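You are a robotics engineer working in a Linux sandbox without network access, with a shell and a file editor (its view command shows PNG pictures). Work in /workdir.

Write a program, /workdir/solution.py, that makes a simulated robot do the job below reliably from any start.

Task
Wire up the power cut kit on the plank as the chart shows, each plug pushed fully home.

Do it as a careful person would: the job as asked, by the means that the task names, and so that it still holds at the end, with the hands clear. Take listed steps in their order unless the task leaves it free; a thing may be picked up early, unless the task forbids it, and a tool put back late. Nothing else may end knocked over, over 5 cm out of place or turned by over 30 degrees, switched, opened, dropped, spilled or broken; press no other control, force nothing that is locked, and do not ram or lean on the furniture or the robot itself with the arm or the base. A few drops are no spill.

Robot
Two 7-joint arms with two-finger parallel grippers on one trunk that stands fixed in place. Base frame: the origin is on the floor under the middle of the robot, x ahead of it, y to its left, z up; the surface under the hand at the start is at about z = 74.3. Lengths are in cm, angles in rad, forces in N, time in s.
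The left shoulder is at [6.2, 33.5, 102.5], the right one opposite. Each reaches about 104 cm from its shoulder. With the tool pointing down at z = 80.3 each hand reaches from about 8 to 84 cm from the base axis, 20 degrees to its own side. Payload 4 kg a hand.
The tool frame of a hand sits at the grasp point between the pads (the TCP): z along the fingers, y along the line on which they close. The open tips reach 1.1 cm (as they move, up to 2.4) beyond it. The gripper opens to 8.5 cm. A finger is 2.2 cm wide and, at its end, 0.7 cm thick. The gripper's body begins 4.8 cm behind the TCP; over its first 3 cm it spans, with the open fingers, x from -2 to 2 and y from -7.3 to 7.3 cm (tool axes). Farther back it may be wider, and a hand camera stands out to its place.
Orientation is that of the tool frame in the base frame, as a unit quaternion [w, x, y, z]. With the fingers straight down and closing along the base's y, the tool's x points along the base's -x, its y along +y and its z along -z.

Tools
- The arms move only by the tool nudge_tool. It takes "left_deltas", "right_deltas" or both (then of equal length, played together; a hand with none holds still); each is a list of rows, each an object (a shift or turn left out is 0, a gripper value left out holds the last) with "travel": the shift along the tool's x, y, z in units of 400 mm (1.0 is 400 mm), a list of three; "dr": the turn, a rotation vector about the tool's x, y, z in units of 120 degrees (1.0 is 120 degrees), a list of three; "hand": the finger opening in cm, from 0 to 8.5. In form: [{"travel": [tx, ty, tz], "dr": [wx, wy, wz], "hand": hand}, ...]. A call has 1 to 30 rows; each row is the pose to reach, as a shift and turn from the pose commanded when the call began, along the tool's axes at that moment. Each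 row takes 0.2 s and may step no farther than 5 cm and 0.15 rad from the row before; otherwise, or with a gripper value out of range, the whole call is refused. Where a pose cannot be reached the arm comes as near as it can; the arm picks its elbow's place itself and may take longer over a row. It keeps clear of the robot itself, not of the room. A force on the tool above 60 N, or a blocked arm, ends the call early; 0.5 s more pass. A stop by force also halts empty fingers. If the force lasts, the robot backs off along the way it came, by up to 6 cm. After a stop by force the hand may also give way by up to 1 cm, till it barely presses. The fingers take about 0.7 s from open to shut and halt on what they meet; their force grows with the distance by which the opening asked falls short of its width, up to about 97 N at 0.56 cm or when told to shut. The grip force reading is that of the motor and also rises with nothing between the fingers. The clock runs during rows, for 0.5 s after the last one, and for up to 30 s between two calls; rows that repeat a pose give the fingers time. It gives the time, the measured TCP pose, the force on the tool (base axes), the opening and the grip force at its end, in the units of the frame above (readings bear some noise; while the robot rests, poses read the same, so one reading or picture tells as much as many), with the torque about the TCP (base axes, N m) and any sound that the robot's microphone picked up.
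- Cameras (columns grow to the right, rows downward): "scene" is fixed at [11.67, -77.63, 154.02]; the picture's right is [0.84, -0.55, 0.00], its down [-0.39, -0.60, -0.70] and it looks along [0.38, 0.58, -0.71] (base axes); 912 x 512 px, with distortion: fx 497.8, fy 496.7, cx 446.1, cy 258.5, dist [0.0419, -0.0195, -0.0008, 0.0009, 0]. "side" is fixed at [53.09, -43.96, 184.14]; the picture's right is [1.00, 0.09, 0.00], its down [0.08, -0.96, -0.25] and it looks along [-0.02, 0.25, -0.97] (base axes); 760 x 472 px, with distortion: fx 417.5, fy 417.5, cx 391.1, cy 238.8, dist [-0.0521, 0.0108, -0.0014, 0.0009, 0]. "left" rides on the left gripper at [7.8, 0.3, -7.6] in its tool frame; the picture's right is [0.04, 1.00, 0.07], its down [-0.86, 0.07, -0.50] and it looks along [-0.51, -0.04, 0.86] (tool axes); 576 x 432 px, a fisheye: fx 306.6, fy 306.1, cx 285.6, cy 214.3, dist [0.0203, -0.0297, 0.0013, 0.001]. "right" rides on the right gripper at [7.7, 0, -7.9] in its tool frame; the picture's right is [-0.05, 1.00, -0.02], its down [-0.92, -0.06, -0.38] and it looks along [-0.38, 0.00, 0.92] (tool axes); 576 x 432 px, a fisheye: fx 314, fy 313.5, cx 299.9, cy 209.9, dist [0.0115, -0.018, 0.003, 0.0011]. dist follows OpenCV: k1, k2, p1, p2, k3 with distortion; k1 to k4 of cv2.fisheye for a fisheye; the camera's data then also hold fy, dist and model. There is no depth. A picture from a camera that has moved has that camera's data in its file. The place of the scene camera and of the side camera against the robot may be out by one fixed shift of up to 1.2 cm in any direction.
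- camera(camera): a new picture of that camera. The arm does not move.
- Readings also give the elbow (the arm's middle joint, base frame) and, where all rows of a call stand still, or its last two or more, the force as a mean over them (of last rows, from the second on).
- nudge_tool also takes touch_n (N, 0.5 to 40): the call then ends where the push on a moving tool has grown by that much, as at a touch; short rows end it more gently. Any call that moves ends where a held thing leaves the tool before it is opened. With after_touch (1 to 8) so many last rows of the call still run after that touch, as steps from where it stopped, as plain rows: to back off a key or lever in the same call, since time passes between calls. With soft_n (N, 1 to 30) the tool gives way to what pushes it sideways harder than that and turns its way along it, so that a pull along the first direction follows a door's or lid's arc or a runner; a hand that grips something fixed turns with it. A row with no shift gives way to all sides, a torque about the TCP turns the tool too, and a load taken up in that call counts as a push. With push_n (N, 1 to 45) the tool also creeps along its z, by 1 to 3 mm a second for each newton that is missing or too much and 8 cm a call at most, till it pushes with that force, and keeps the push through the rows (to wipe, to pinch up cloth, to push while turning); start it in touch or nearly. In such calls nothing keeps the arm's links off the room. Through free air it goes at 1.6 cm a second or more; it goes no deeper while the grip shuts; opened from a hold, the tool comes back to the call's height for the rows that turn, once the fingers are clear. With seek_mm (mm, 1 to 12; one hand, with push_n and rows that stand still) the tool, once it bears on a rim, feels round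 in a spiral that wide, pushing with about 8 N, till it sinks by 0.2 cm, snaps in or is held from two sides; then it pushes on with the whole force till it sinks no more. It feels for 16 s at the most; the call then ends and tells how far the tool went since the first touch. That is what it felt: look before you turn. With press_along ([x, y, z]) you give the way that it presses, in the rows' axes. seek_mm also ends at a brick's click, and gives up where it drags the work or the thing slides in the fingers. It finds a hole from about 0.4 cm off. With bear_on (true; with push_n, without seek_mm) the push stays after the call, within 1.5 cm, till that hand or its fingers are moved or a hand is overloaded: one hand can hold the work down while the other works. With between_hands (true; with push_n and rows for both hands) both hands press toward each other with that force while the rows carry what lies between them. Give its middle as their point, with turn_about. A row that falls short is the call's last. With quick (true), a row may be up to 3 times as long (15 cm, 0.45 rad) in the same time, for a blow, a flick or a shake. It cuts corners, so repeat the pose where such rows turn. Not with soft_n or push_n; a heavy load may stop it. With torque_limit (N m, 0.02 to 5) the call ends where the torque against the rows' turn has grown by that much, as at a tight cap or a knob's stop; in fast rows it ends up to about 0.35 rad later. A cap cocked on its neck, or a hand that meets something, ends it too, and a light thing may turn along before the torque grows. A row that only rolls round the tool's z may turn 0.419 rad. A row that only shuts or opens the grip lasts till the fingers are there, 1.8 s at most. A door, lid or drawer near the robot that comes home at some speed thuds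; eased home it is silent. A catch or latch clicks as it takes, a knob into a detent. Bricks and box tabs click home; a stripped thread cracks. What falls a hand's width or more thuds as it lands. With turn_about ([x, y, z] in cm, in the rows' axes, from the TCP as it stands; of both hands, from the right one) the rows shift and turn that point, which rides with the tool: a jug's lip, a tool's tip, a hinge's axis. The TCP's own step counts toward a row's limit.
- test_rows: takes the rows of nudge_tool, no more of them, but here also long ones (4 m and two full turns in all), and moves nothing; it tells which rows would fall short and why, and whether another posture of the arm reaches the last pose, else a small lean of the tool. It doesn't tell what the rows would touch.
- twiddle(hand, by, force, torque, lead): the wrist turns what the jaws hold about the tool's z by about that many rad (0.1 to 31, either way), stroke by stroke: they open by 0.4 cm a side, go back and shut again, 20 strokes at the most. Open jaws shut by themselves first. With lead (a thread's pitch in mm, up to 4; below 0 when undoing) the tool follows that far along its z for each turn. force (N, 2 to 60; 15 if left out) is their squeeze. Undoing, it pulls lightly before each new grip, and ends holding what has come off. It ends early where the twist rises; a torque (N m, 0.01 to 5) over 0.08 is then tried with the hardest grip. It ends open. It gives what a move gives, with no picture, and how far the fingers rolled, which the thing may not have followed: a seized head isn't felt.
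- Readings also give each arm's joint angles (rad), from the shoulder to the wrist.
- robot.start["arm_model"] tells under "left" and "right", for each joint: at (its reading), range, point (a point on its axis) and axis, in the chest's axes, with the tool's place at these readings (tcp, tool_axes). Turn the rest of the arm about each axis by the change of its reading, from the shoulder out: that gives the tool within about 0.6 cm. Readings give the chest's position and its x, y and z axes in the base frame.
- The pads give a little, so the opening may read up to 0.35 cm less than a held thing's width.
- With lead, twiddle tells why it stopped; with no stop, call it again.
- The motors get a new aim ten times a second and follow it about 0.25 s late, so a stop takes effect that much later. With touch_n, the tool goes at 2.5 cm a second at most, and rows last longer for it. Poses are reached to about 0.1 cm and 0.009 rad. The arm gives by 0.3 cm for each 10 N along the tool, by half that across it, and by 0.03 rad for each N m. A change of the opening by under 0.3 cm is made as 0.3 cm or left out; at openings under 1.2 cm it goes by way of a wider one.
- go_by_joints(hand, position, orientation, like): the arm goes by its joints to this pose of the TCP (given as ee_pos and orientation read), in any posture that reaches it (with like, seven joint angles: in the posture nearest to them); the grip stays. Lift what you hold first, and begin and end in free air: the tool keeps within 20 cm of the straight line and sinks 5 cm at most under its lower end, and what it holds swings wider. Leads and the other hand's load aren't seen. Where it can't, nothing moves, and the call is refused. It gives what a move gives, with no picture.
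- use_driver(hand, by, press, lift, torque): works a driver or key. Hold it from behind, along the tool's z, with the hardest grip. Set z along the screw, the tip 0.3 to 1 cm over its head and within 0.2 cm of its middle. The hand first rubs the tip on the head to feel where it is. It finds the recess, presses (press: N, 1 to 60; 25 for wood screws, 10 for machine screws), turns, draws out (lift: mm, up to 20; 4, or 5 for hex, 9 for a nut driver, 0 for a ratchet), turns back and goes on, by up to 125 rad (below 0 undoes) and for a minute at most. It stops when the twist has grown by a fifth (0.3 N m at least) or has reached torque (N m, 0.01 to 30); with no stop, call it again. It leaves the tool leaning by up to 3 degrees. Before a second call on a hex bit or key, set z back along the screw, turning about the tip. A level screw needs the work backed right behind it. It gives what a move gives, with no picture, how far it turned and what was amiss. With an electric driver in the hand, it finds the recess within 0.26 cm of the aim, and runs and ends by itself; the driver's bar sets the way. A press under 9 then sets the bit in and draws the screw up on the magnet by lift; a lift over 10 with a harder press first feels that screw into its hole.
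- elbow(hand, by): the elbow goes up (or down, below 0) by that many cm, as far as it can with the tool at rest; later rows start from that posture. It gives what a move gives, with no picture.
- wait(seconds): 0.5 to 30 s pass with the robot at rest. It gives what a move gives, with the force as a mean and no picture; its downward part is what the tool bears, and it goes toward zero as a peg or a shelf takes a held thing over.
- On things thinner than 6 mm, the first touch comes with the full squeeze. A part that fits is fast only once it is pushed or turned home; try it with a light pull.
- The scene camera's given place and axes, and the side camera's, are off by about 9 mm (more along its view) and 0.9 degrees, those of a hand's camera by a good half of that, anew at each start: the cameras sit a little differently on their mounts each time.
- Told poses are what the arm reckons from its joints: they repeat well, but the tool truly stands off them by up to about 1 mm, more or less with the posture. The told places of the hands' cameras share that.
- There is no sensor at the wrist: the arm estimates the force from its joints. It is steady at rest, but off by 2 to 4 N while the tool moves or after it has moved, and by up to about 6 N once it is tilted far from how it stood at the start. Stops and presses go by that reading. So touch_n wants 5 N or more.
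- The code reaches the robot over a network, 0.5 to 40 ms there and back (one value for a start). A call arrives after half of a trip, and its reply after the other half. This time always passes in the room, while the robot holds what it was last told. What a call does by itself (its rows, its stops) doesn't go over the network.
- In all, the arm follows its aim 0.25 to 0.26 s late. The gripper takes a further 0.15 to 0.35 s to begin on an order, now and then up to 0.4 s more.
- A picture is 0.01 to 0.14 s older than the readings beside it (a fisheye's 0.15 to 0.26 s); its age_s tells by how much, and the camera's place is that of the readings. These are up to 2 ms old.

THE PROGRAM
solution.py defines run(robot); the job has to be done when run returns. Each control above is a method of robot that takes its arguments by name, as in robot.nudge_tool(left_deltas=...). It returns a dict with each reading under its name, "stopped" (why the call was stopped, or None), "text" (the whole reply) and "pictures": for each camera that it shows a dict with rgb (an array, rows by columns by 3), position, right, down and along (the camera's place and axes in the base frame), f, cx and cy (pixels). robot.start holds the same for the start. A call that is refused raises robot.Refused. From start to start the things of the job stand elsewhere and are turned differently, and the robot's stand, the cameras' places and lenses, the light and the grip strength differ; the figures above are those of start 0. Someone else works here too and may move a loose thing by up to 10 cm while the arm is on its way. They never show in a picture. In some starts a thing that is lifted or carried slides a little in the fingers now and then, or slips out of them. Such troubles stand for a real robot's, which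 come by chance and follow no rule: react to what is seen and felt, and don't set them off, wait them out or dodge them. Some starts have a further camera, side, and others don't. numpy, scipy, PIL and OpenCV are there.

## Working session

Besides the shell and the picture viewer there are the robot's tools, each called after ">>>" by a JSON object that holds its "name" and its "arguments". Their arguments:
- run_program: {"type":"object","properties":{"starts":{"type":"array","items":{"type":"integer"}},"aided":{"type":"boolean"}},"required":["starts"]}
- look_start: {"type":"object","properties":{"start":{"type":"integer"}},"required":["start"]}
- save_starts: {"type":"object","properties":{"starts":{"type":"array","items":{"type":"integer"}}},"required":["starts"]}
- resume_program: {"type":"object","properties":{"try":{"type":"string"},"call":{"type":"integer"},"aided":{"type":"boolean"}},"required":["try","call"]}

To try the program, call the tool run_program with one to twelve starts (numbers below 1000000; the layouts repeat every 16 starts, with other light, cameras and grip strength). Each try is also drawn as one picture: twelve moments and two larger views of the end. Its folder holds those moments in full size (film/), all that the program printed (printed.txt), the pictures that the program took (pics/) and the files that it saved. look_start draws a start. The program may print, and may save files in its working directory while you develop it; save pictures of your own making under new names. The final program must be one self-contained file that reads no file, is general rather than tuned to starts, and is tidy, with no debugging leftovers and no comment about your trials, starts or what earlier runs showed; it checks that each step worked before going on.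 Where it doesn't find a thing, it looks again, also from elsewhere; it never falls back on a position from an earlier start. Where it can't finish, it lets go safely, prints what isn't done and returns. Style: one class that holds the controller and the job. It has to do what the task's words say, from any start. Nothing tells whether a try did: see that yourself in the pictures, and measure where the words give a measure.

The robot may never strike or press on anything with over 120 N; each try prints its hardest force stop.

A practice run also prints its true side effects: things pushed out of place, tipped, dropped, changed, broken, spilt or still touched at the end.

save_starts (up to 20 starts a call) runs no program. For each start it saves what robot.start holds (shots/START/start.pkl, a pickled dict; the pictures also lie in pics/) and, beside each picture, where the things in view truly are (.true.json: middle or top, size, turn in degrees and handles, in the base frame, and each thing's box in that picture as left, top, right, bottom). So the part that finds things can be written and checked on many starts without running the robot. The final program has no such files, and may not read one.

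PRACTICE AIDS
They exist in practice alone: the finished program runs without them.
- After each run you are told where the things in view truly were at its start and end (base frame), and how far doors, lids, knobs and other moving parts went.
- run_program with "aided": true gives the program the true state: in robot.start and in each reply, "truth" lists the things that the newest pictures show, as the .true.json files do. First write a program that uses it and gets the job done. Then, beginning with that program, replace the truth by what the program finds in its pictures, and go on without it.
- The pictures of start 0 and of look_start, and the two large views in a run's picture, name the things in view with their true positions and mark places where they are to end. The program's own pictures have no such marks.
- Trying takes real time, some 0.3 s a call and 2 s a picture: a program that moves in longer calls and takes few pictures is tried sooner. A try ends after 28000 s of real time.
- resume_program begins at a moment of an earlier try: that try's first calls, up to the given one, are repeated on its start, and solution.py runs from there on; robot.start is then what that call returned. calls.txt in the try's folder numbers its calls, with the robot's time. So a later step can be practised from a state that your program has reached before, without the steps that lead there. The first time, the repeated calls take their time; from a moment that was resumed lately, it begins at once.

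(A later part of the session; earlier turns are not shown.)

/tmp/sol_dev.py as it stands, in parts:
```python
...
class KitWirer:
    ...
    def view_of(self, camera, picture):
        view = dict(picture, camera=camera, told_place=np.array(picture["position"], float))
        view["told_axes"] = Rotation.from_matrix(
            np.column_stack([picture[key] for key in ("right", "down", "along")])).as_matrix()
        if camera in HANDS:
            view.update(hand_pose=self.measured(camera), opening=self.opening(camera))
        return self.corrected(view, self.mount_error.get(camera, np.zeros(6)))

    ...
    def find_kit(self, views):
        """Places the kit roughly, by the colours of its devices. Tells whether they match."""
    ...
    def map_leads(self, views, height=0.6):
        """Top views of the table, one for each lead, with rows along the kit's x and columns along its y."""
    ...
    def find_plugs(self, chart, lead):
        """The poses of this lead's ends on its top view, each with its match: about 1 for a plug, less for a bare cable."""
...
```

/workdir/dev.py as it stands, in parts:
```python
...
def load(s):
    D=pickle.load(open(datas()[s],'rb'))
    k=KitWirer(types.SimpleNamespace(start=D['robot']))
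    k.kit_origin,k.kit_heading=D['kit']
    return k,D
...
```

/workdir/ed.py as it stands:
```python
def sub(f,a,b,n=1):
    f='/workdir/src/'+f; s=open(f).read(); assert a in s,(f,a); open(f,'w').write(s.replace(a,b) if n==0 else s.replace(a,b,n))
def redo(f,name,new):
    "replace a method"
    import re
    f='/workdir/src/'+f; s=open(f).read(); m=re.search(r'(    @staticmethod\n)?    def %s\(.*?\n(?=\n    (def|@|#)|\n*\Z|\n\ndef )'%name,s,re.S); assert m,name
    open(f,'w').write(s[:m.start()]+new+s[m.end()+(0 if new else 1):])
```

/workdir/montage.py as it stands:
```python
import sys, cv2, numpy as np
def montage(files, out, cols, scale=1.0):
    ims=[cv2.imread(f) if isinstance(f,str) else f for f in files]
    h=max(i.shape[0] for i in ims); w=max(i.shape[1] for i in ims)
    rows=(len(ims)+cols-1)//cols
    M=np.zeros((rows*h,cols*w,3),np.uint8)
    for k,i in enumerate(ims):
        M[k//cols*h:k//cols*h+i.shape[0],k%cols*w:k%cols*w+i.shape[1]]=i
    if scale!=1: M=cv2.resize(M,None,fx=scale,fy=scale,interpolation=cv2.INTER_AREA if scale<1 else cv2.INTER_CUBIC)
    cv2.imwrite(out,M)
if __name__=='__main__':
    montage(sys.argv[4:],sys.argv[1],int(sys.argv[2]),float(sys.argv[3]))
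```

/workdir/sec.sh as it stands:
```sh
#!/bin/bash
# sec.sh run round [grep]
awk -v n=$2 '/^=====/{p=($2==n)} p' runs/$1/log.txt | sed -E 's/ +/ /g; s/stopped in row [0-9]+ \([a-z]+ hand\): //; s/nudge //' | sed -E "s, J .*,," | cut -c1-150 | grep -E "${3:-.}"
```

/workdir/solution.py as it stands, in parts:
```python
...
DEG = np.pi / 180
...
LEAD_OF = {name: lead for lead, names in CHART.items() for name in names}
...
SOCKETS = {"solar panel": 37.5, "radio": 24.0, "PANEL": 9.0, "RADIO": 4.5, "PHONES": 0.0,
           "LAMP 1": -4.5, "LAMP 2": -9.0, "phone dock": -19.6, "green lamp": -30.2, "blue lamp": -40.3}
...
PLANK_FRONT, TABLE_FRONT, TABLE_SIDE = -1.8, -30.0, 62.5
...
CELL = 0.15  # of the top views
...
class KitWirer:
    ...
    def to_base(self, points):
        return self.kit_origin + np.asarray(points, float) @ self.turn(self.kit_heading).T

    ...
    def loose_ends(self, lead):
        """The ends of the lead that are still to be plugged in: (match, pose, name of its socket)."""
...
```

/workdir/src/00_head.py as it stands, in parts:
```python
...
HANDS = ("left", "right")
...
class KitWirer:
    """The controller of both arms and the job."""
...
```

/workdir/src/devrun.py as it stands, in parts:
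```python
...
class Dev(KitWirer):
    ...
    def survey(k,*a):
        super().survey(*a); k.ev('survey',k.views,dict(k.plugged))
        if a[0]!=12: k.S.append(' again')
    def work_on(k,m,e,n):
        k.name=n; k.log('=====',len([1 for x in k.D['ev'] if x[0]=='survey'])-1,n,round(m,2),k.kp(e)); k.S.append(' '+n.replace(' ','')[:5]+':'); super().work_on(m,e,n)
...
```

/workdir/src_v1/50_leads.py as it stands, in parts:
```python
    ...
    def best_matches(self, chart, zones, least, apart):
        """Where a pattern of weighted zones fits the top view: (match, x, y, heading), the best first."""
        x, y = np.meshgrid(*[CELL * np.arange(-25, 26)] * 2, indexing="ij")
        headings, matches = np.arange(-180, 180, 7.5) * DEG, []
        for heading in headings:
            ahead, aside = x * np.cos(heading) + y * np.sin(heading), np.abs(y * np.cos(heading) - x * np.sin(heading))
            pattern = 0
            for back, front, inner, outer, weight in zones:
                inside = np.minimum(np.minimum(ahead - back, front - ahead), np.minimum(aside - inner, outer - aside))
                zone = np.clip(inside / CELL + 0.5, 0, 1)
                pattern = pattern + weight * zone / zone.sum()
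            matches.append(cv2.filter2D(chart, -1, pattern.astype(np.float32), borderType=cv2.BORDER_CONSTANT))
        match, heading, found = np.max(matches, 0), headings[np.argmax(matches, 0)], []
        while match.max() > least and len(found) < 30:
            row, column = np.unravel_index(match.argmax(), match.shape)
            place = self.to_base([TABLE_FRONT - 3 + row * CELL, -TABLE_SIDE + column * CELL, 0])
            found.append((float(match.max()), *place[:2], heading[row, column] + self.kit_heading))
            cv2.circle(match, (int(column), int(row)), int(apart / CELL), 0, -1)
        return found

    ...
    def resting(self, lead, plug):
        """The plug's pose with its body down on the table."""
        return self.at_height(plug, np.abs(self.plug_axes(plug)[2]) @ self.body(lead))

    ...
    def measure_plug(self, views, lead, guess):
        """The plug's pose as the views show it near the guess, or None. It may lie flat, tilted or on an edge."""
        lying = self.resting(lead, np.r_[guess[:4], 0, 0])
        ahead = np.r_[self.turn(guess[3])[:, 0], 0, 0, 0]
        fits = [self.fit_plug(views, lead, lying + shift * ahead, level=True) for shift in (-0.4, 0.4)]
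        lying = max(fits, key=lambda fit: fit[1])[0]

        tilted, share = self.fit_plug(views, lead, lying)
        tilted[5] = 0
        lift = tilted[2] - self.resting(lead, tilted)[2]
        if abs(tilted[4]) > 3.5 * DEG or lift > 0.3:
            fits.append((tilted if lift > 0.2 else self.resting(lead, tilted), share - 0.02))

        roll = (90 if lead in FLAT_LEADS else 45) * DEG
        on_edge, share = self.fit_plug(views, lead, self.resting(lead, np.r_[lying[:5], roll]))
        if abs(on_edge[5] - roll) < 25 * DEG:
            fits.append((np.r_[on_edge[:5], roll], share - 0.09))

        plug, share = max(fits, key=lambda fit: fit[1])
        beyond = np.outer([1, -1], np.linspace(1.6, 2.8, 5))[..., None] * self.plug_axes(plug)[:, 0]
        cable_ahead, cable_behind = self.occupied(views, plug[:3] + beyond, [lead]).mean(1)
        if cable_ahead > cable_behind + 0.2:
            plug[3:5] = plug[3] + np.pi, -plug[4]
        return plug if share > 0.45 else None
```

>>> {"name": "run_program", "arguments": {"starts": [22,40,41,42,43,44,45,46,47,211,214]}}

```text
start 22: the simulator could not run this start; take another

start 40: the program ran to its end; ended at 1319 s after 718 calls; force stops 0; side effects: none; picture: runs/030_start40/film.png
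truly, at the start (base frame, cm): red lead middle [63.5, 25.1, 75.3]; red plug middle [58.0, 18.3, 75.4], turned 177.0 degrees; red plug middle [58.2, 13.2, 75.5], turned -160.0 degrees; black lead middle [46.1, 39.3, 75.0]; black plug middle [42.8, 28.4, 75.2], turned 174.0 degrees; black plug middle [55.5, 33.2, 75.2], turned -120.0 degrees; yellow lead middle [54.9, -4.3, 75.2]; yellow plug middle [51.0, 5.0, 75.2], turned 11.0 degrees; yellow plug middle [55.4, 5.7, 75.2], turned 7.0 degrees; green lead middle [42.6, -17.0, 74.8]; green plug middle [51.2, -24.6, 75.4], turned -118.0 degrees; green plug middle [53.7, -20.4, 75.4], turned -109.0 degrees; blue lead middle [60.2, -11.0, 75.2]; blue plug middle [60.6, 1.7, 75.4], turned -9.0 degrees; blue plug middle [64.9, 1.2, 75.4], turned -12.0 degrees
truly, at the end (base frame, cm): red lead middle [64.1, 35.0, 78.0]; red plug middle [70.2, 48.9, 79.3], turned -89.0 degrees; red plug middle [70.5, 20.1, 79.4], turned -90.0 degrees; black lead middle [62.2, 25.5, 77.2]; black plug middle [70.5, 15.8, 79.3], turned -90.0 degrees; black plug middle [70.3, 35.4, 79.3], turned -89.0 degrees; yellow lead middle [62.5, 1.6, 77.1]; yellow plug middle [70.6, 11.5, 79.3], turned -89.0 degrees; yellow plug middle [70.8, -8.0, 79.3], turned -90.0 degrees; green lead middle [62.9, -5.6, 78.4]; green plug middle [70.6, 7.1, 79.3], turned -90.0 degrees; green plug middle [70.8, -18.5, 79.3], turned -91.0 degrees; blue lead middle [62.9, -14.4, 76.7]; blue plug middle [70.7, 2.8, 79.3], turned -88.0 degrees; blue plug middle [70.9, -28.5, 79.3], turned -90.0 degrees
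 bluel:0. LAMP2:01. solar:carryX( the force on ), PANEL:01. solar:01. RADIO:01. radio:(kit) radio:01. phone:01. PHONE:01. green:01. LAMP1:01. 1165

start 41: the simulator could not run this start; take another

start 42: the program ran to its end; ended at 1424 s after 785 calls; force stops 0; side effects: none; picture: runs/030_start42/film.png
truly, at the start (base frame, cm): red lead middle [57.4, 42.9, 74.5]; red plug middle [51.9, 35.0, 74.9], turned -137.0 degrees; red plug middle [59.7, 29.0, 74.8], turned -177.0 degrees; black lead middle [51.7, 24.1, 74.7]; black plug middle [53.9, 14.8, 74.7], turned -148.0 degrees; black plug middle [57.9, 16.0, 74.7], turned -172.0 degrees; yellow lead middle [46.7, 14.6, 74.5]; yellow plug middle [43.2, 23.5, 74.7], turned 3.0 degrees; yellow plug middle [48.9, 25.2, 74.7], turned 1.0 degrees; green lead middle [45.1, -19.5, 74.5]; green plug middle [55.1, -24.9, 74.8], turned -109.0 degrees; green plug middle [55.7, -22.8, 74.8], turned -100.0 degrees; blue lead middle [52.0, -12.0, 74.5]; blue plug middle [50.9, 1.6, 74.8], turned 24.0 degrees; blue plug middle [55.8, -2.8, 74.8], turned -9.0 degrees
truly, at the end (base frame, cm): red lead middle [58.8, 41.5, 76.4]; red plug middle [64.5, 25.5, 78.7], turned -85.0 degrees; red plug middle [61.3, 54.3, 78.7], turned -84.0 degrees; black lead middle [55.7, 29.8, 76.8]; black plug middle [64.9, 21.2, 78.7], turned -84.0 degrees; black plug middle [62.7, 40.8, 78.8], turned -83.0 degrees; yellow lead middle [58.3, 6.4, 76.6]; yellow plug middle [65.4, 17.0, 78.8], turned -84.0 degrees; yellow plug middle [67.6, -2.3, 78.7], turned -84.0 degrees; green lead middle [58.4, -1.0, 76.5]; green plug middle [68.6, -12.8, 78.7], turned -84.0 degrees; green plug middle [65.9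, 12.8, 78.7], turned -83.0 degrees; blue lead middle [59.4, -8.9, 76.1]; blue plug middle [66.4, 8.6, 78.8], turned -83.0 degrees; blue plug middle [69.7, -22.7, 78.8], turned -85.0 degrees
 solar:(kit) PANEL:[noway]01. solar:01. radio:01.[noway] RADIO:01.[noway] bluel:01.[noway] LAMP2:01[STOP in row 16 (right hand): the arm was blocked; the commanded pose is now t]2[STOP in row 16 (right hand): the arm was blocked; the commanded pose is now t]. phone:01. PHONE:0. LAMP1:(spread)take0.0/0.0, green:(spread)take0.0/0.0, LAMP1:01. green:01. 1204

start 43: the simulator could not run this start; take another

start 44: the simulator could not run this start; take another

start 45: the program ran to its end; ended at 1317 s after 710 calls; force stops 0; side effects: none; picture: runs/030_start45/film.png
truly, at the start (base frame, cm): red lead middle [58.3, 14.8, 74.8]; red plug middle [57.2, 1.8, 75.2], turned 169.0 degrees; red plug middle [61.7, 4.4, 75.2], turned -151.0 degrees; black lead middle [64.5, 33.1, 74.8]; black plug middle [54.5, 32.5, 75.1], turned 74.0 degrees; black plug middle [57.1, 29.3, 75.1], turned 72.0 degrees; yellow lead middle [50.0, -11.8, 74.8]; yellow plug middle [44.0, -4.3, 75.1], turned 12.0 degrees; yellow plug middle [51.7, -0.4, 75.1], turned 0.0 degrees; green lead middle [56.7, -39.5, 75.2]; green plug middle [48.8, -44.4, 75.2], turned 145.0 degrees; green plug middle [53.0, -53.2, 75.2], turned 155.0 degrees; blue lead middle [61.3, -30.3, 77.5]; blue plug middle [55.8, -21.4, 75.2], turned 27.0 degrees; blue plug middle [57.5, -17.6, 75.2], turned 35.0 degrees
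truly, at the end (base frame, cm): red lead middle [63.6, 20.9, 77.2]; red plug middle [69.8, 6.2, 79.1], turned -103.0 degrees; red plug middle [75.2, 34.5, 79.2], turned -98.0 degrees; black lead middle [67.6, 11.6, 77.4]; black plug middle [69.0, 1.9, 79.1], turned -101.0 degrees; black plug middle [72.6, 21.2, 79.2], turned -100.0 degrees; yellow lead middle [60.8, -11.5, 77.8]; yellow plug middle [68.2, -2.3, 79.2], turned -99.0 degrees; yellow plug middle [64.6, -21.4, 79.1], turned -101.0 degrees; green lead middle [56.6, -18.5, 76.9]; green plug middle [62.5, -31.7, 79.1], turned -101.0 degrees; green plug middle [67.4, -6.6, 79.2], turned -99.0 degrees; blue lead middle [56.9, -24.1, 78.2]; blue plug middle [66.6, -10.8, 79.1], turned -99.0 degrees; blue plug middle [60.6, -41.5, 79.2], turned -104.0 degrees
 solar:0. PANEL:0. LAMP2:01. bluel:01. LAMP1:0[STOP in row 16 (right hand): the arm was blocked; the commanded pose is now t]. green:0.[noway] PHONE:0[STOP in row 16 (right hand): the arm was blocked; the commanded pose is now t]. phone:0. radio:(crowd)carryX(the force on t), radio:(crowd)take0.3/0.2, radio:01. RADIO:0. 1210

start 46: the simulator could not run this start; take another

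start 47: the simulator could not run this start; take another

start 211: the simulator could not run this start; take another

start 214: the simulator could not run this start; take another
```

```bash
cd /workdir; ls -d runs/02[6-9]* runs/03*; df -h /workdir /tmp | cat; du -sh runs runs/030_start40 runs/030_start40/*; free -g
```

```text
runs/026_start32
runs/026_start33
runs/026_start34
runs/026_start35
runs/026_start36
runs/026_start37
runs/026_start38
runs/026_start39
runs/027_start35
runs/027_start38
runs/030_start211
runs/030_start214
runs/030_start22
runs/030_start40
runs/030_start41
runs/030_start42
runs/030_start43
runs/030_start44
runs/030_start45
runs/030_start46
runs/030_start47
Filesystem      Size  Used Avail Use% Mounted on
/dev/vda        252G  9.4G   72G  12% /
/dev/vda        252G  9.4G   72G  12% /
7.5G	runs
               total        used        free      shared  buff/cache   available
Mem:               3           0           3           0           0           3
Swap:              0           0           0
```

```bash
cd /workdir && for d in runs/030_*; do echo $d $(ls $d | tr '\n' ' ') $(du -sh $d | cut -f1); done; tail -3 runs/030_start22/log.txt runs/030_start41/log.txt 2>/dev/null | cut -c1-150; dmesg 2>/dev/null | tail -5; grep -B3 -A6 blocked runs/030_start45/log.txt | sed -E 's/ +/ /g; s/stopped in row.*measure/BLOCKED/' | cut -c1-170
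```

```text
runs/030_start211 log.txt pics printed.txt solution.py 51M
runs/030_start214 log.txt pics printed.txt solution.py 55M
runs/030_start22 log.txt pics printed.txt solution.py 57M
runs/030_start40 calls.txt data.pkl film film.png log.txt pics printed.txt solution.py 114M
runs/030_start41 log.txt pics printed.txt solution.py 53M
runs/030_start42 calls.txt data.pkl film film.png log.txt pics printed.txt solution.py 111M
runs/030_start43 log.txt pics printed.txt solution.py 61M
runs/030_start44 log.txt pics printed.txt solution.py 55M
runs/030_start45 calls.txt data.pkl film film.png log.txt pics printed.txt solution.py 98M
runs/030_start46 log.txt pics printed.txt solution.py 65M
runs/030_start47 log.txt pics printed.txt solution.py 66M
ROCK 18 [1.02 0.02 0.08]
 nudge r [-2.54 -4.27 6.61 0.27 32.18 -0.07] [-2.6 1.5 -0.6] 1.17 574.0 J [ 1.1 1.1 1. 1.6 -1. 0.6 -0.1]
 nudge r [-2.55 -4.25 6.6 -0.02 32.45 -0.2 ] [-2.5 -1.3 0.9] 1.17 574.8 J [ 1.1 1.1 1. 1.6 -1. 0.6 -0.1]
 nudge r [-2.36 -4.24 6.87 0. 27.13 -0.7 ] [-1.1 -2.1 1.3] 1.17 579.0 27 BLOCKED J [ 1.1 1.1 1. 1.5 -0.9 0.7 -0.1]
ROCK 27 [1.01 0.02 0.03]
 nudge r [-2.26 -4.22 6.74 -0.03 27.14 -0.81] [ 0.8 -0.9 0.9] 2.19 580.1 J [ 1.1 1.1 1.1 1.5 -0.9 0.7 -0.1]
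 nudge r [-4.13 -4.22 11.38 -0.11 27.13 -0.68] [ 1.5 -0.7 0.3] 2.19 582.7 J [ 1.2 1. 1.1 1.5 -0.9 0.8 -0.1]
 nudge r [-4.15 -4.18 16.08 0. 27.13 -0.7 ] [ 0.6 -0.4 -1.6] 2.19 585.1 J [ 1.2 1. 1.2 1.4 -0.8 0.9 -0.2]
 nudge r [ -8.01 -1.38 14.22 0.02 11.79 -15.25] [ 3. -1.2 1.9] 8.52 586.4 J [ 1. 1.1 1.2 0.9 -0.6 1.4 -0.4]
 nudge r [-24.51 -50.57 34.01 10.68 -0. 0.11] [ 0.7 -0.4 1.4] 8.52 589.9 J [ 0.8 0.1 1.5 1.7 -0.1 1.4 0.6]
--
ROCK 18 [0.98 0.05 0.07]
 nudge r [-2.62 0.05 6.7 -0.1 31.85 -0.11] [-6. 0.6 -0.1] 1.59 774.6 J [ 1.2 1.2 1.1 1.4 -0.9 0.7 -0.2]
 nudge r [-2.62 0.05 6.69 -0.07 32.31 0.04] [-2.5 0.2 1. ] 1.59 775.4 J [ 1.2 1.2 1.1 1.4 -0.9 0.7 -0.2]
 nudge r [-2.46 0.08 6.92 -0.2 27.84 -0.47] [-0.2 -2. 0.1] 1.59 779.6 27 BLOCKED J [ 1.1 1.1 1.1 1.4 -0.9 0.8 -0.2]
ROCK 27 [0.97 0.05 0.04]
 nudge r [-2.35 0.12 6.88 -0.23 27.85 -0.58] [ 0.7 -1.3 -1.2] 2.64 780.7 J [ 1.1 1.1 1.1 1.3 -0.9 0.8 -0.2]
 nudge r [-4.25 0.14 11.42 -0.34 27.85 -0.55] [ 1.7 -0.4 1.1] 2.64 783.3 J [ 1.2 1.1 1.1 1.4 -0.8 0.8 -0.3]
 nudge r [-4.29 0.13 15.98 -0.23 27.85 -0.58] [ 0.6 -2.5 -1.4] 2.64 785.6 J [ 1.2 1. 1.2 1.3 -0.8 0.9 -0.3]
 nudge r [ -8.02 2.9 14.21 -0.1 11.91 -15.11] [ 0.6 -0.4 2.8] 8.52 787.5 J [ 1. 1.1 1. 0.7 -0.5 1.5 -0.6]
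 nudge r [-8. -2.42 14.4 0.13 11.86 14.91] [ 2.9 -0.8 -0.6] 8.52 790.4 J [ 0.9 0.8 0.8 1.5 -0.8 0.9 -0.1]
```

```bash
cd /workdir && uptime; for s in 22 41 43 211 214; do echo == $s $(stat -c %y runs/030_start$s/log.txt); grep -E "=====|SPREAD|SHIFT|TAKE|thud" runs/030_start$s/log.txt | sed -E 's/ +/ /g; s/array//g' | cut -c1-110 | tr '\n' ' ' | sed 's/=====/\n/g'; echo; done; rm -rf runs/00[1-6]_*/pics runs/009_*/pics runs/01[0-9]_*/pics runs/02[0-5]_*/pics; cat > t29.py <<'E'
import resource
from dev import *
m=lambda t:print(t,resource.getrusage(0).ru_maxrss//1024)
m('import')
S=pickle.load(open('shots/200/start.pkl','rb')); k=KitWirer(types.SimpleNamespace(start=S)); V=[k.view_of(c,p) for c,p in S['pictures'].items()]
k.find_kit(V); m('kit'); V=[v for v in V if v['camera'] in HANDS]; ch=k.map_leads(V); m('map'); k.find_plugs(ch['red'],'red'); m('plugs')
E
python3 t29.py
```

```text
 18:41:10 up  7:50,  0 users,  load average: 0.02, 0.24, 0.26
== 22 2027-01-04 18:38:43.133606460 +0000

 0 solar panel 1.3 [-6.3 46.4 0.6 37.5 0. 0. ] TAKE 0.03 1.24 
 1 PANEL 1.27 [-13.2 17.75 0.6 -37.5 0. 0. ] TAKE -0.06 1.24 
 2 RADIO 1.18 [ -28.5 20.45 0.49 -142.5 0. 0. ] TAKE 0.01 1.68 
 4 radio 0.85 [-27.75 19.1 0.49 150. 0. 0. ] SHIFT ('left', ([-25.08, 17.74, 2.35, -20.83, 0. , 0. ]), 1.6, ([ -21. , 20. , 2.65, -111.25, 0. , 0. ])) TAKE 0.06 0.27 
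 5 radio 1.26 [-19.05 27.2 0.49 67.5 0. 0. ] TAKE 0.01 1.68 
 6 blue lamp 1.23 [ -5.1 -10.45 0.6 150. 0. 0. ] SHIFT ('right', ([ -5.85, -10.44, 2.98, -30.97, 23.15, 13.9 ]), np.float64(2.1004694336607033), ([-10.23, -11. TAKE -0.04 1.39 
 7 phone dock 1.29 [-11.1 6.2 0.49 15. 0. 0. ] TAKE -0.01 1.68 
 8 PHONES 1.25 [-15.6 1.85 0.49 120. 0. 0. ] TAKE 0.07 1.68 
 9 green lamp 1.16 [-12.6 -41.05 0.6 -82.5 0. 0. ] SPREAD [-16.08 -25.31 2.4 -64.17 0. 0. ] TAKE 0.0 0.0 
 10 green lamp 1.22 [-11.55 -40.75 0.6 -60. 0. 0. ] TAKE 0.01 1.24 
 11 LAMP 1 1.23 [-14.55 -39.55 0.6 -97.5 0. 0. ] TAKE 0.01 1.24 
 12 LAMP 2 0.97 [-15.3 -8.35 0.6 75. 0. 0. ] SHIFT ('right', ([-18.19, -10.31, 2.35, -6.57, 0. , 0. ]), 1.6, ([-19. , -17. , 2.65, -6.57, 0. , 0. ])) TAKE 0.03 0.68 
 13 blue lamp 1.03 [ -15.45 -8.65 0.6 -120. 0. 0. ] SHIFT ('right', ([-15.25, -8.48, 2.5 , 55.9 , 0. , 0. ]), np.float64(2.1006956371077745), ([-16. , -2. , 2.8,  TAKE 0.21 1.24 
 14 LAMP 2 1.23 [ -23.25 -16.3 0.6 -165. 0. 0. ] SHIFT ('right', ([-22.99, -16.23, 2.5 , 197.15, 0. , 0. ]), np.float64(2.1000886414931563), ([-18. , -20. , 2. TAKE 0.0 1.24 
== 41 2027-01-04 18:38:43.136394130 +0000

 0 solar panel 1.13 [ -14.1 3.2 0.6 -112.5 0. 0. ] TAKE -0.01 1.16 
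 1 PANEL 1.13 [-19.2 6.8 0.6 -90. 0. 0. ] TAKE 0.0 1.16 
 2 RADIO 1.11 [-23.1 19.85 0.49 -67.5 0. 0. ] TAKE 0.01 1.6 
 3 radio 1.2 [-24. 9.95 0.49 172.5 0. 0. ] SHIFT ('left', ([-23.93, 9.9 , 2.5 , -6.54, 0. , 0. ]), np.float64(1.8800000000000001), ([ -19. , 14. , 2.8 ,  TAKE -0.06 1.6  nudge l [-18.29 11.66 26.7 -0.07 8.85 0.02] [0.5 0.8 0.2] 8.53 494.1 thud J [ 0.5 0.5 -0. 1.4 0.1 1.1 -0.4] 
 4 radio 1.21 [-20.85 11.15 0.49 135. 0. 0. ] TAKE -0.01 1.6 
 5 blue lamp 1.29 [ -6.15 -18.4 0.6 75. 0. 0. ] TAKE 0.0 1.16 
 6 LAMP 2 1.25 [-10.5 -16.9 0.6 75. 0. 0. ] SHIFT ('right', ([-11.53, -20.65, 2.35, 72.69, 0. , 0. ]), 1.6, ([-18. , -24. , 2.65, 68.75, 0. , 0. ])) TAKE -0.02 0.07 
 7 LAMP 2 1.27 [-16.65 -20.35 0.6 67.5 0. 0. ] TAKE 0.01 1.16 
 8 phone dock 1.24 [-12.45 -1.9 0.49 105. 0. 0. ] TAKE -0.01 1.6 
 9 PHONES 1.25 [-16.65 -4. 0.49 82.5 0. 0. ] TAKE 0.0 1.6 
 10 LAMP 1 1.21 [ -9.9 -43.75 0.6 -97.5 0. 0. ] SPREAD [-11.81 -38.42 2.4 -70. 0. 0. ] TAKE -0.01 0.0 
 11 LAMP 1 1.26 [ -9. -42.7 0.6 -112.5 0. 0. ] SHIFT ('right', ([ -8.73, -42.67, 2.5 , -109.5 , 0. , 0. ]), np.float64(2.100251550473077), ([-19. , -42. , 2. TAKE -0.02 1.16 
 12 green lamp 1.27 [-15.15 -41.35 0.6 -82.5 0. 0. ] TAKE -0.05 1.16 
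 13 LAMP 1 1.19 [ -17.4 -42.25 0.6 -135. 0. 0. ] TAKE -0.02 1.16 
== 43 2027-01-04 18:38:34.543432422 +0000

 0 blue lamp 1.24 [ -7.05 -12.1 0.6 75. 0. 0. ] SHIFT ('right', ([ -8.04, -11.99, 2.5 , 73.52, 0. , 0. ]), np.float64(4.1002020835359865), ([-14. , -10. , 2.8 TAKE -0.02 2.36 
 1 solar panel 1.34 [ -8.25 22.85 0.6 -82.5 0. 0. ] TAKE 0.04 1.16 
 2 PANEL 1.28 [-12.15 23.3 0.6 -60. 0. 0. ] TAKE 0.05 1.2 
 3 blue lamp 1.17 [-13.5 -10.15 0.6 82.5 0. 0. ] SHIFT ('right', ([-14.45, -10.11, 2.5 , 78.29, 0. , 0. ]), np.float64(4.1002044861845), ([-11. , -5. , 2.8 , 6 TAKE 0.01 2.36 
 4 blue lamp 1.13 [-10.5 -5.2 0.6 75. 0. 0. ] SHIFT ('right', ([-13.9 , -13.53, 2.35, 68.29, 0. , 0. ]), 1.6, ([-11. , -7. , 2.65, 68.29, 0. , 0. ])) TAKE 0.15 0.28 
 5 LAMP 1 1.27 [ -16.8 -38.65 0.6 -112.5 0. 0. ] TAKE 0.01 1.2 
 6 green lamp 1.23 [-19.65 -29.8 0.6 -75. 0. 0. ] TAKE 0.0 1.2 
 7 LAMP 2 1.23 [-6.75 -0.25 0.6 37.5 0. 0. ] SHIFT ('right', ([-15.29, -8.67, 2.35, 54.87, 0. , 0. ]), 1.6, ([-22. , 0. , 2.65, 54.87, 0. , 0. ])) TAKE 0.11 0.28 
 8 blue lamp 1.29 [-6.75 -1.3 0.6 60. 0. 0. ] SHIFT ('right', ([ -7.43, -1.2 , 2.92, 62.34, 8.36, -15.94]), np.float64(2.100574670202518), ([-17.68, 9.99, 3 TAKE 0.03 1.32 
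 9 blue lamp 1.25 [-17.1 9.35 0.6 82.5 0. 0. ] TAKE 0.05 1.2 
 10 LAMP 2 1.27 [-16.05 -1.15 0.6 82.5 0. 0. ] SHIFT ('right', ([-15.84, -8.06, 2.35, 94.5 , 0. , 0. ]), 1.6, ([-13. , -22. , 2.65, 68.75, 0. , 0. ])) TAKE 0.12 0.28 
 11 LAMP 2 1.15 [-12. -14.2 0.6 75. 0. 0. ] TAKE 0.0 1.16 
 12 phone dock 1.2 [-12.9 2.75 0.49 67.5 0. 0. ] SPREAD [-17.24 -1.76 2.4 62.92 0. 0. ] TAKE 0.05 0.0 
 13 phone dock 1.32 [-11.4 2.15 0.49 60. 0. 0. ] TAKE -0.01 1.6 
 14 PHONES 1.28 [-14.4 0.8 0.49 82.5 0. 0. ] TAKE -0.01 1.6 
 15 RADIO 1.25 [-27.3 13.1 0.49 -82.5 0. 0. ] TAKE -0.02 1.64 
== 211 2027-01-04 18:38:40.178525226 +0000

 0 blue lamp 1.21 [-5.85 -3.85 0.6 97.5 0. 0. ] SHIFT ('right', ([-6.95, -3.77, 2.5 , 99.35, 0. , 0. ]), np.float64(4.100829474507822), ([-13. , -4. , 2.8 , 6 TAKE 0.02 2.4 
 1 blue lamp 1.11 [-12.3 -3.7 0.6 82.5 0. 0. ] SPREAD [-13.73 -16.87 2.4 100.83 0. 0. ] TAKE 0.17 0.0 
 2 blue lamp 1.24 [-12. -3.55 0.6 90. 0. 0. ] SPREAD [-14.15 -9.55 2.4 90. 0. 0. ] TAKE -0.01 0.0 
 3 blue lamp 1.29 [-11.25 -3.7 0.6 97.5 0. 0. ] TAKE -0.03 1.19 
 4 LAMP 2 1.24 [-15.45 -4. 0.6 97.5 0. 0. ] TAKE -0.0 1.19 
 5 LAMP 1 1.23 [-23.4 -34.3 0.6 -82.5 0. 0. ] TAKE -0.01 1.19 
 6 green lamp 1.21 [-15.6 -29.8 0.6 -97.5 0. 0. ] TAKE 0.02 1.19 
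 7 phone dock 1.26 [-25.2 -1.3 0.49 127.5 0. 0. ] TAKE -0.05 1.65 
 8 PHONES 1.2 [-28.05 -6.7 0.49 127.5 0. 0. ] TAKE -0.01 1.65 
 9 solar panel 1.21 [ -2.7 23. 0.6 -52.5 0. 0. ] SHIFT ('left', ([ -5.2 , 26.5 , 2.35, 120.91, 0. , 0. ]), 1.6, ([-11. , 23. , 2.65, 120.91, 0. , 0. ])) TAKE -0.06 0.24 
 10 radio 1.1 [ -6.45 8.6 0.49 -60. 0. 0. ] TAKE 0.03 1.65 
 11 RADIO 1.11 [-13.65 3.2 0.49 -67.5 0. 0. ] TAKE -0.0 1.65 
 12 solar panel 1.2 [ -8.85 19.4 0.6 -60. 0. 0. ] TAKE 0.68 1.19 
 13 solar panel 1.13 [ -8.7 20.3 0.6 -67.5 0. 0. ] TAKE 0.1 1.19 
 14 PANEL 1.24 [-13.95 20.9 0.6 -82.5 0. 0. ] TAKE -0.0 1.19 
== 214 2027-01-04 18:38:42.451825981 +0000

 0 blue lamp 1.26 [ -4.95 -10.6 0.6 150. 0. 0. ] SHIFT ('right', ([ -5.84, -10.43, 2.99, -31.8 , 22.95, 14.23]), np.float64(2.1012045107749406), ([-10.23, -11. TAKE 0.11 1.32 
 1 phone dock 1.29 [-11.1 6.05 0.49 15. 0. 0. ] TAKE -0.0 1.68 
 2 PHONES 1.28 [-15.3 4.55 0.49 120. 0. 0. ] TAKE -0.02 1.68 
 3 solar panel 1.31 [ -9.45 14.45 0.6 -75. 0. 0. ] TAKE 0.02 1.23 
 4 PANEL 1.31 [-14.1 17.75 0.6 -75. 0. 0. ] TAKE -0.02 1.23 
 5 RADIO 1.2 [ -24.3 20.75 0.49 -105. 0. 0. ] TAKE -0.0 1.68 
 6 RADIO 0.98 [-11.1 5. 0.49 0. 0. 0. ] SHIFT ('left', ([-14.05, 5.31, 2.35, -18.33, 0. , 0. ]), 1.6, ([-18. , 1. , 2.65, -18.33, 0. , 0. ])) TAKE 0.08 0.56 
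 7 radio 1.12 [-23.1 10.4 0.49 165. 0. 0. ] SHIFT ('left', ([-23.63, 10.24, 2.5 , -11.9 , 0. , 0. ]), np.float64(2.5603596913930713), ([ -19. , 15. , 2.8  TAKE 0.04 1.71 
 8 RADIO 0.97 [-16.95 5. 0.49 -45. 0. 0. ] SHIFT ('left', ([-19.01, 7.18, 2.35, -49.58, 0. , 0. ]), 1.6, ([-18. , -0. , 2.65, -49.58, 0. , 0. ])) TAKE 0.4 0.25 
 9 RADIO 0.94 [-15.45 -1. 0.49 -60. 0. 0. ] TAKE 0.01 1.68 
 10 radio 1.1 [-19.65 15.35 0.49 105. 0. 0. ] TAKE -0.0 1.68 
 11 green lamp 1.17 [-12.6 -41.05 0.6 -82.5 0. 0. ] SPREAD [-16.14 -25.37 2.4 -64.17 0. 0. ] TAKE 0.02 0.0 
 12 green lamp 1.26 [-12. -40.9 0.6 -60. 0. 0. ] TAKE 0.04 1.23 
 13 LAMP 1 1.29 [-14.7 -39.55 0.6 -97.5 0. 0. ] TAKE 0.01 1.23 
import 89
kit 142
map 162
plugs 228
```

```bash
cd /workdir && ./sec.sh 030_start41 3 | grep -A14 FIT; echo; ./sec.sh 030_start214 5 | grep -E "FIT|TAKE|ROCK|SEAT|thud"; echo;  awk -v n=2 '/^=====/{p=($2==n)} p' runs/030_start40/log.txt | grep -A7 -B3 TAKE | sed -E 's/stopped.*J/ STOP J/; s/ +/ /g' | cut -c1-170; echo; ./sec.sh 030_start45 8 | grep -A11 FIT;
```

```text
FIT 3 [-23.93 9.9 0.1 173.46 -0.02 90. ] true None
SHIFT ('left', array([-23.93, 9.9 , 2.5 , -6.54, 0. , 0. ]), np.float64(1.8800000000000001), array([ -19. , 14. , 2.8 , -111.25, 0. , 0. ]))
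 l [-23.94 9.89 6.44 -6.5 0.01 -0.11] [-0.5 2.7 -0.6] 1.87 466.7
 l [-23.93 9.89 3.93 -6.5 0.01 -0.11] [-0.5 1.2 -0.1] 1.87 469.4
 l [-23.91 9.86 2.43 -6.5 0.03 -0.23] [-0.3 1.8 0.1] 1.87 470.9
 l [-23.92 9.87 2.44 -6.5 0.03 -0.23] [-0.2 1.8 0.3] 1.6 472.2
TAKE -0.06 1.6
 l [ -19. 13.97 2.76 -111.19 0.1 -0.06] [-1.1 -0.4 0.1] 1.6 482.8
 l [ -19. 13.97 2.75 -111.19 0.1 -0.06] [-1.3 -0.6 0.2] 2.69 483.9
 l [ -19.01 13.95 7.79 -111.19 0.1 -0.06] [ 0.1 2. -1.6] 2.69 486.6
 l [ -18.97 13.97 15.98 -111.19 0.16 0.04] [-1.2 1.9 -0.5] 2.69 490.4
 l [-18.29 11.66 26.7 -0.07 8.85 0.02] [0.5 0.8 0.2] 8.53 494.1 thud
 l [-18.25 35.62 26.83 -0.18 8.96 0.04] [-1.6 0.5 -0.2] 8.53 497.8
 l [-40.42 47.36 34.06 7.75 0. 0.11] [ 0.9 0.5 -1.5] 8.53 501.3
 r [-18.36 -11.64 27.35 -0.06 8.61 0.12] [-0.4 -1. 0.9] 8.53 503.8

FIT 3 [ -24.52 20.38 0.49 -106.19 0. 0.02] true None
FIT 4 [ -24.53 20.38 0.49 -106.01 -0. 0.04] true None
TAKE -0.0 1.68
ROCK 18 [ 0.18 -0.02 0.13]
ROCK 27 [ 0.32 -0.04 0.05]
ROCK 36 [1.47 0. 0.45]
ROCK 44 [1.49 0.1 0.62]
SEAT RADIO None None

 nudge l [-13.65 8.29 4.19 -94.14 30.27 0.18] [0.1 1.8 1.8] 2.16 341.5 J [-0.5 1.1 -0.9 1.5 0.4 0.8 1.4]
 nudge l [-13.58 8.32 2.71 -94.21 30.09 0.2 ] [0.7 2.2 2.8] 2.16 343.0 J [-0.5 1.1 -0.9 1.5 0.4 0.8 1.4]
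 nudge l [-13.59 8.32 2.74 -94.26 30.1 0.04] [0.2 2.2 2.9] 1.16 344.3 J [-0.5 1.1 -0.9 1.5 0.4 0.8 1.4]
TAKE 0.02 1.16
 nudge l [-10.02 22.67 9.03 -47.35 31.39 0.16] [ 0.5 -0.2 -0.5] 1.16 354.9 STOP J [-0.7 0.8 -0.8 1.8 0.2 0.4 1. ]
 nudge l [-10.99 22.64 3.18 -47.38 31.44 0.06] [0.4 1.7 2. ] 1.16 358.2 J [-0.7 0.9 -0.7 1.8 0.2 0.3 1. ]
 nudge l [-11. 22.64 3.17 -47.38 31.44 0.06] [0.6 1.8 2.2] 2.12 359.3 J [-0.7 0.9 -0.7 1.8 0.2 0.3 1. ]
 nudge l [-12.44 24.2 7.62 -47.35 31.39 0.16] [-1.2 1.2 1.5] 2.12 361.9 J [-0.8 0.9 -0.8 1.8 0.2 0.4 1. ]
 nudge l [-12.36 24.23 16.05 -47.35 31.39 0.16] [-1.4 0.2 -0.2] 2.12 365.8 J [-0.9 0.7 -0.9 1.8 0.1 0.6 1. ]
 nudge l [-18.27 11.72 26.98 0.13 8.83 -0.18] [ 0.4 -0.5 0.5] 8.52 368.4 J [-0. 0.4 -0.4 1.5 0.2 1.1 -0.4]
 nudge l [-18.56 35.76 26.85 0.12 8.83 -0.29] [ 0.5 -0.7 -0.3] 8.52 371.5 J [-0.5 0.4 -0.3 1.5 0.1 1.1 0.2]

FIT 3 [ -14.15 25.12 0.49 -155.91 0. 0. ] true None
SHIFT ('left', array([-11.44, 26.41, 2.35, 28.68, 0. , 0. ]), 1.6, array([ -17. , 36. , 2.65, -111.25, 0. , 0. ]))
 l [-11.24 26.34 6.59 28.74 0.24 0.08] [ 0.3 -0.3 -0.6] 1.56 953.3
 l [-11.43 26.43 3.78 28.74 0.15 0.21] [-1.2 1.8 0.8] 1.56 956.0
 l [-11.43 26.42 2.41 28.74 0.15 0.21] [1.1 1.4 3.3] 1.56 957.6
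 l [-11.43 26.43 2.41 28.74 0.15 0.21] [1. 1.4 3.1] 0.57 959.1
TAKE 0.06 0.57
 l [-13.44 26.59 9.12 28.85 0.89 -0.26] [ 4.6 -0.6 -2.5] 0.57 963.8 the force on the tool changed by as much as was asked; the c
 l [-13.78 26.36 2.86 28.74 -0.15 -0.21] [0.5 1.4 1.4] 0.57 967.0
 l [-13.75 26.36 2.97 28.85 -0.15 -0.21] [0.3 1.3 0.8] 1.59 968.1
 l [-13.81 26.42 7.91 28.85 -0.15 -0.21] [-1. 0.5 -2.1] 1.59 970.7
 l [-13.76 26.34 15.94 28.74 -0.04 -0.23] [ 0. 0.8 -2.4] 1.59 974.4
```

```bash
cd /workdir && grep -B6 -A8 -h "ROCK 27 \[ *0.39" runs/01[45]_*/log.txt runs/026*/log.txt | grep -E "ROCK|snap" | cut -c1-100; awk -v n=5 '/^=====/{p=($2==n)} p' runs/030_start214/log.txt | grep -A24 TAKE | sed -E 's/stopped.*J/ STOP J/; s/ +/ /g' | cut -c1-150
cat > e.py <<'E'
from ed import *
sub('50_leads.py','''        if abs(on_edge[5] - roll) < 25 * DEG:
''','''        if abs(on_edge[5] - roll) < 25 * DEG and on_edge[2] > self.resting(lead, on_edge)[2] - 0.3:
''')
sub('50_leads.py','''        headings, matches = np.arange(-180, 180, 7.5) * DEG, []
        for heading in headings:
''','''        best, headings, found = np.zeros_like(chart), np.zeros(chart.shape), []
        for heading in np.arange(-180, 180, 7.5) * DEG:
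''')
sub('50_leads.py','''            matches.append(cv2.filter2D(chart, -1, pattern.astype(np.float32), borderType=cv2.BORDER_CONSTANT))
        match, heading, found = np.max(matches, 0), headings[np.argmax(matches, 0)], []
        while match.max() > least and len(found) < 30:
            row, column = np.unravel_index(match.argmax(), match.shape)
            place = self.to_base([TABLE_FRONT - 3 + row * CELL, -TABLE_SIDE + column * CELL, 0])
            found.append((float(match.max()), *place[:2], heading[row, column] + self.kit_heading))
            cv2.circle(match, (int(column), int(row)), int(apart / CELL), 0, -1)
''','''            match = cv2.filter2D(chart, -1, pattern.astype(np.float32), borderType=cv2.BORDER_CONSTANT)
            headings[match > best], best = heading, np.maximum(match, best)
        while best.max() > least and len(found) < 30:
            row, column = np.unravel_index(best.argmax(), best.shape)
            place = self.to_base([TABLE_FRONT - 3 + row * CELL, -TABLE_SIDE + column * CELL, 0])
            found.append((float(best.max()), *place[:2], headings[row, column] + self.kit_heading))
            cv2.circle(best, (int(column), int(row)), int(apart / CELL), 0, -1)
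''')
E
python3 e.py; python3 t29.py; cat > src/exp_rad.py <<'E'

def wire_up(k):
    for n in ('solar panel','PANEL','RADIO'):
        k.survey(12,(12,36)); k.work_on(*[e for e in k.loose_ends(LEAD_OF[n]) if e[2]==n][0])
    k.plugged=dict.fromkeys(SOCKETS,0)
Dev.wire_up=wire_up
E
cat src/[0-9]*.py src/devrun.py src/exp_rad.py > solution.py
```

```text
ROCK 18 [ 0.37 -0.03  0.06]
ROCK 27 [0.39 0.   0.11]
ROCK 36 [ 0.39  0.03 -0.12]
ROCK 44 [ 0.37 -0.01 -0.34]
TAKE -0.0 1.68
 nudge l [-4.99 4.58 6.91 -0.26 33.24 -0.2 ] [-0.9 -0.5 0.9] 1.68 699.9 J [ 0.9 0.8 0.7 1.8 -1.3 0.2 0.7]
 elbow l [-4.98 4.59 6.92 -0.26 33.24 -0.2 ] [-1.4 1.7 1.6] 1.68 701.5 J [ 1.1 1. 1.1 1.8 -1.6 0.6 0.8]
 nudge l [-3.86 4.53 6.83 -0.26 33.1 -0.2 ] [-2.1 0.5 0.9] 1.68 704.0 J [ 1.1 1. 1.1 1.8 -1.5 0.6 0.8]
 nudge l [-3.4 4.53 7.07 -0.09 31.58 0. ] [-18.9 2.1 1.4] 1.68 707.8 18 J [ 1.1 1. 1.1 1.7 -1.4 0.6 0.7]
ROCK 18 [ 0.18 -0.02 0.13]
 nudge l [-3.45 4.53 7. -0.12 32.74 -0.12] [-3.9 0.5 0.5] 1.68 708.5 J [ 1.1 1. 1.1 1.8 -1.5 0.6 0.7]
 nudge l [-3.22 4.51 7.06 -0.28 30.49 0.18] [-28.9 1.7 1.1] 1.68 712.2 27 J [ 1. 1. 1. 1.7 -1.3 0.6 0.6]
ROCK 27 [ 0.32 -0.04 0.05]
 nudge l [-3.28 4.55 6.96 -0.2 32.3 0.03] [-5.6 -0.2 0.1] 1.68 713.0 J [ 1. 1. 1. 1.8 -1.4 0.5 0.7]
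 nudge l [-3.3 4.56 6.97 -0.17 32.63 0.14] [-3.7 -0.5 0.3] 1.68 713.7 J [ 1. 1. 1. 1.8 -1.4 0.5 0.7]
 nudge l [-2.04 4.56 7.5 0.16 29.9 -0.41] [-37.4 7.1 3.5] 1.68 717.4 36 J [ 1. 1. 1. 1.7 -1.2 0.6 0.5]
ROCK 36 [1.47 0. 0.45]
 nudge l [-2.13 4.59 7.42 -0.04 32.16 -0.25] [-8.5 -3.4 -2. ] 1.68 718.2 J [ 1. 1. 0.9 1.7 -1.3 0.5 0.6]
 nudge l [-2.14 4.59 7.4 0.13 32.77 -0.07] [-4. -0.9 1.6] 1.68 718.9 J [ 1. 1. 0.9 1.7 -1.3 0.5 0.6]
 nudge l [-2.14 4.67 7.45 0.12 33.35 -0.91] [-6.3 0.3 4. ] 1.68 721.6 44 STOP J [ 0.9 0.9 0.9 1.7 -1.3 0.4 0.6]
ROCK 44 [1.49 0.1 0.62]
 nudge l [-2.2 4.63 7.34 -0.02 33.24 -0.99] [-1. -1.2 0.9] 1.68 722.5 J [ 0.9 0.9 0.9 1.7 -1.3 0.4 0.7]
 nudge l [-2.78 4.46 7.2 -0.02 33.24 -0.99] [-0.7 0.1 0.8] 1.68 723.6 J [ 0.9 0.9 0.9 1.8 -1.3 0.4 0.7]
 nudge l [-3.26 4.36 7.08 0.01 33.24 -0.88] [-0.7 0.3 0.9] 1.68 724.7 J [ 1. 0.9 0.9 1.8 -1.4 0.4 0.7]
 nudge l [-3.76 4.27 6.9 -0.02 33.24 -0.99] [-0.6 0.2 0.8] 1.68 725.9 J [ 1. 0.9 0.8 1.8 -1.4 0.4 0.7]
 nudge l [-4.27 4.25 6.86 -0.02 33.24 -0.99] [ 0.2 -0.6 1.6] 1.68 727.0 J [ 1. 0.9 0.8 1.8 -1.4 0.3 0.7]
 nudge l [-11.04 3.95 3.14 -0.06 30.13 0.12] [-1.1 0.6 0.7] 1.68 735.4 J [ 1. 0.9 0.7 2. -1.6 0.2 1. ]
 nudge l [-11.04 3.95 3.13 0.08 30.13 0.2 ] [-1.1 0.7 0.7] 2.69 736.5 J [ 1. 0.9 0.7 2. -1.6 0.2 1. ]
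 nudge l [-13.14 3.98 7.68 0.05 30.13 0.09] [-2.1 -0.2 0.8] 2.69 739.0 J [ 1.1 0.8 0.8 2. -1.3 0.3 0.7]
import 89
kit 142
map 162
plugs 162
```

>>> {"name": "run_program", "arguments": {"starts": [36,214], "aided": true}}

```text
start 36: the program ran to its end; ended at 409 s after 208 calls; force stops 0; side effects: none; picture: runs/031_start36/film.png
truly, at the start (base frame, cm): red lead middle [55.7, 25.4, 73.7]; red plug middle [54.9, 13.0, 74.0], turned -173.0 degrees; red plug middle [59.3, 13.6, 74.0], turned -173.0 degrees; black lead middle [50.0, 25.1, 73.7]; black plug middle [44.3, 16.6, 73.8], turned 153.0 degrees; black plug middle [48.1, 15.2, 73.8], turned 161.0 degrees; yellow lead middle [58.2, -14.5, 73.7]; yellow plug middle [60.6, -6.6, 73.8], turned 15.0 degrees; yellow plug middle [57.6, -4.1, 73.8], turned -11.0 degrees; green lead middle [57.0, -38.4, 74.1]; green plug middle [49.0, -42.6, 74.2], turned 131.0 degrees; green plug middle [52.4, -50.5, 74.0], turned 168.0 degrees; blue lead middle [59.6, -31.4, 73.7]; blue plug middle [51.5, -21.9, 74.0], turned 64.0 degrees; blue plug middle [64.1, -17.7, 74.0], turned -16.0 degrees
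truly, at the end (base frame, cm): red lead middle [59.5, 20.6, 75.6]; red plug middle [69.2, 6.8, 78.1], turned -89.0 degrees; red plug middle [68.3, 35.2, 78.0], turned -87.0 degrees; black lead middle [58.6, 7.3, 75.6]; black plug middle [69.1, 2.2, 78.1], turned -88.0 degrees; black plug middle [46.7, 10.4, 73.8], turned 68.0 degrees; yellow lead middle [58.2, -14.5, 73.7]; yellow plug middle [60.6, -6.6, 73.8], turned 15.0 degrees; yellow plug middle [57.6, -4.1, 73.8], turned -11.0 degrees; green lead middle [57.0, -38.4, 74.1]; green plug middle [49.0, -42.6, 74.2], turned 131.0 degrees; green plug middle [52.4, -50.5, 74.0], turned 168.0 degrees; blue lead middle [59.6, -31.4, 73.7]; blue plug middle [51.5, -21.9, 74.0], turned 64.0 degrees; blue plug middle [64.1, -17.7, 74.0], turned -16.0 degrees
 solar:0. PANEL:0. RADIO:01[STOP in row 16 (left hand): the arm was blocked (hand on something outside); ]2[STOP in row 16 (left hand): the arm was blocked (hand on something outside); ]. 463

start 214: the program ran to its end; ended at 458 s after 227 calls; force stops 0; side effects: none; picture: runs/031_start214/film.png
truly, at the start (base frame, cm): red lead middle [54.2, 35.8, 75.1]; red plug middle [55.1, 25.6, 75.4], turned -156.0 degrees; red plug middle [59.7, 22.9, 75.4], turned -161.0 degrees; black lead middle [47.9, 38.4, 75.1]; black plug middle [44.5, 28.7, 75.2], turned 179.0 degrees; black plug middle [49.7, 28.1, 75.3], turned 176.0 degrees; yellow lead middle [48.3, 12.2, 75.0]; yellow plug middle [53.6, 19.8, 75.2], turned -2.0 degrees; yellow plug middle [58.2, 14.5, 75.2], turned -71.0 degrees; green lead middle [54.8, -21.1, 75.1]; green plug middle [57.6, -32.6, 75.4], turned -172.0 degrees; green plug middle [56.0, -31.9, 75.4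], turned -176.0 degrees; blue lead middle [63.7, -15.1, 75.0]; blue plug middle [54.0, -5.7, 75.4], turned 26.0 degrees; blue plug middle [64.8, -2.0, 75.4], turned 59.0 degrees
truly, at the end (base frame, cm): red lead middle [58.7, 31.2, 76.8]; red plug middle [68.1, 17.7, 79.5], turned -89.0 degrees; red plug middle [67.6, 46.0, 79.5], turned -88.0 degrees; black lead middle [58.3, 18.7, 77.1]; black plug middle [68.1, 13.1, 79.5], turned -89.0 degrees; black plug middle [49.3, 21.4, 75.7], turned 58.0 degrees; yellow lead middle [48.3, 12.2, 75.0]; yellow plug middle [53.6, 19.8, 75.2], turned -2.0 degrees; yellow plug middle [58.2, 14.5, 75.2], turned -71.0 degrees; green lead middle [54.8, -21.1, 75.1]; green plug middle [57.6, -32.6, 75.4], turned -172.0 degrees; green plug middle [56.0, -31.9, 75.4], turned -176.0 degrees; blue lead middle [63.7, -15.1, 75.0]; blue plug middle [54.0, -5.7, 75.4], turned 26.0 degrees; blue plug middle [64.8, -2.0, 75.4], turned 59.0 degrees
 solar:0.[noway] PANEL:[noway]01. RADIO:0. 499
```

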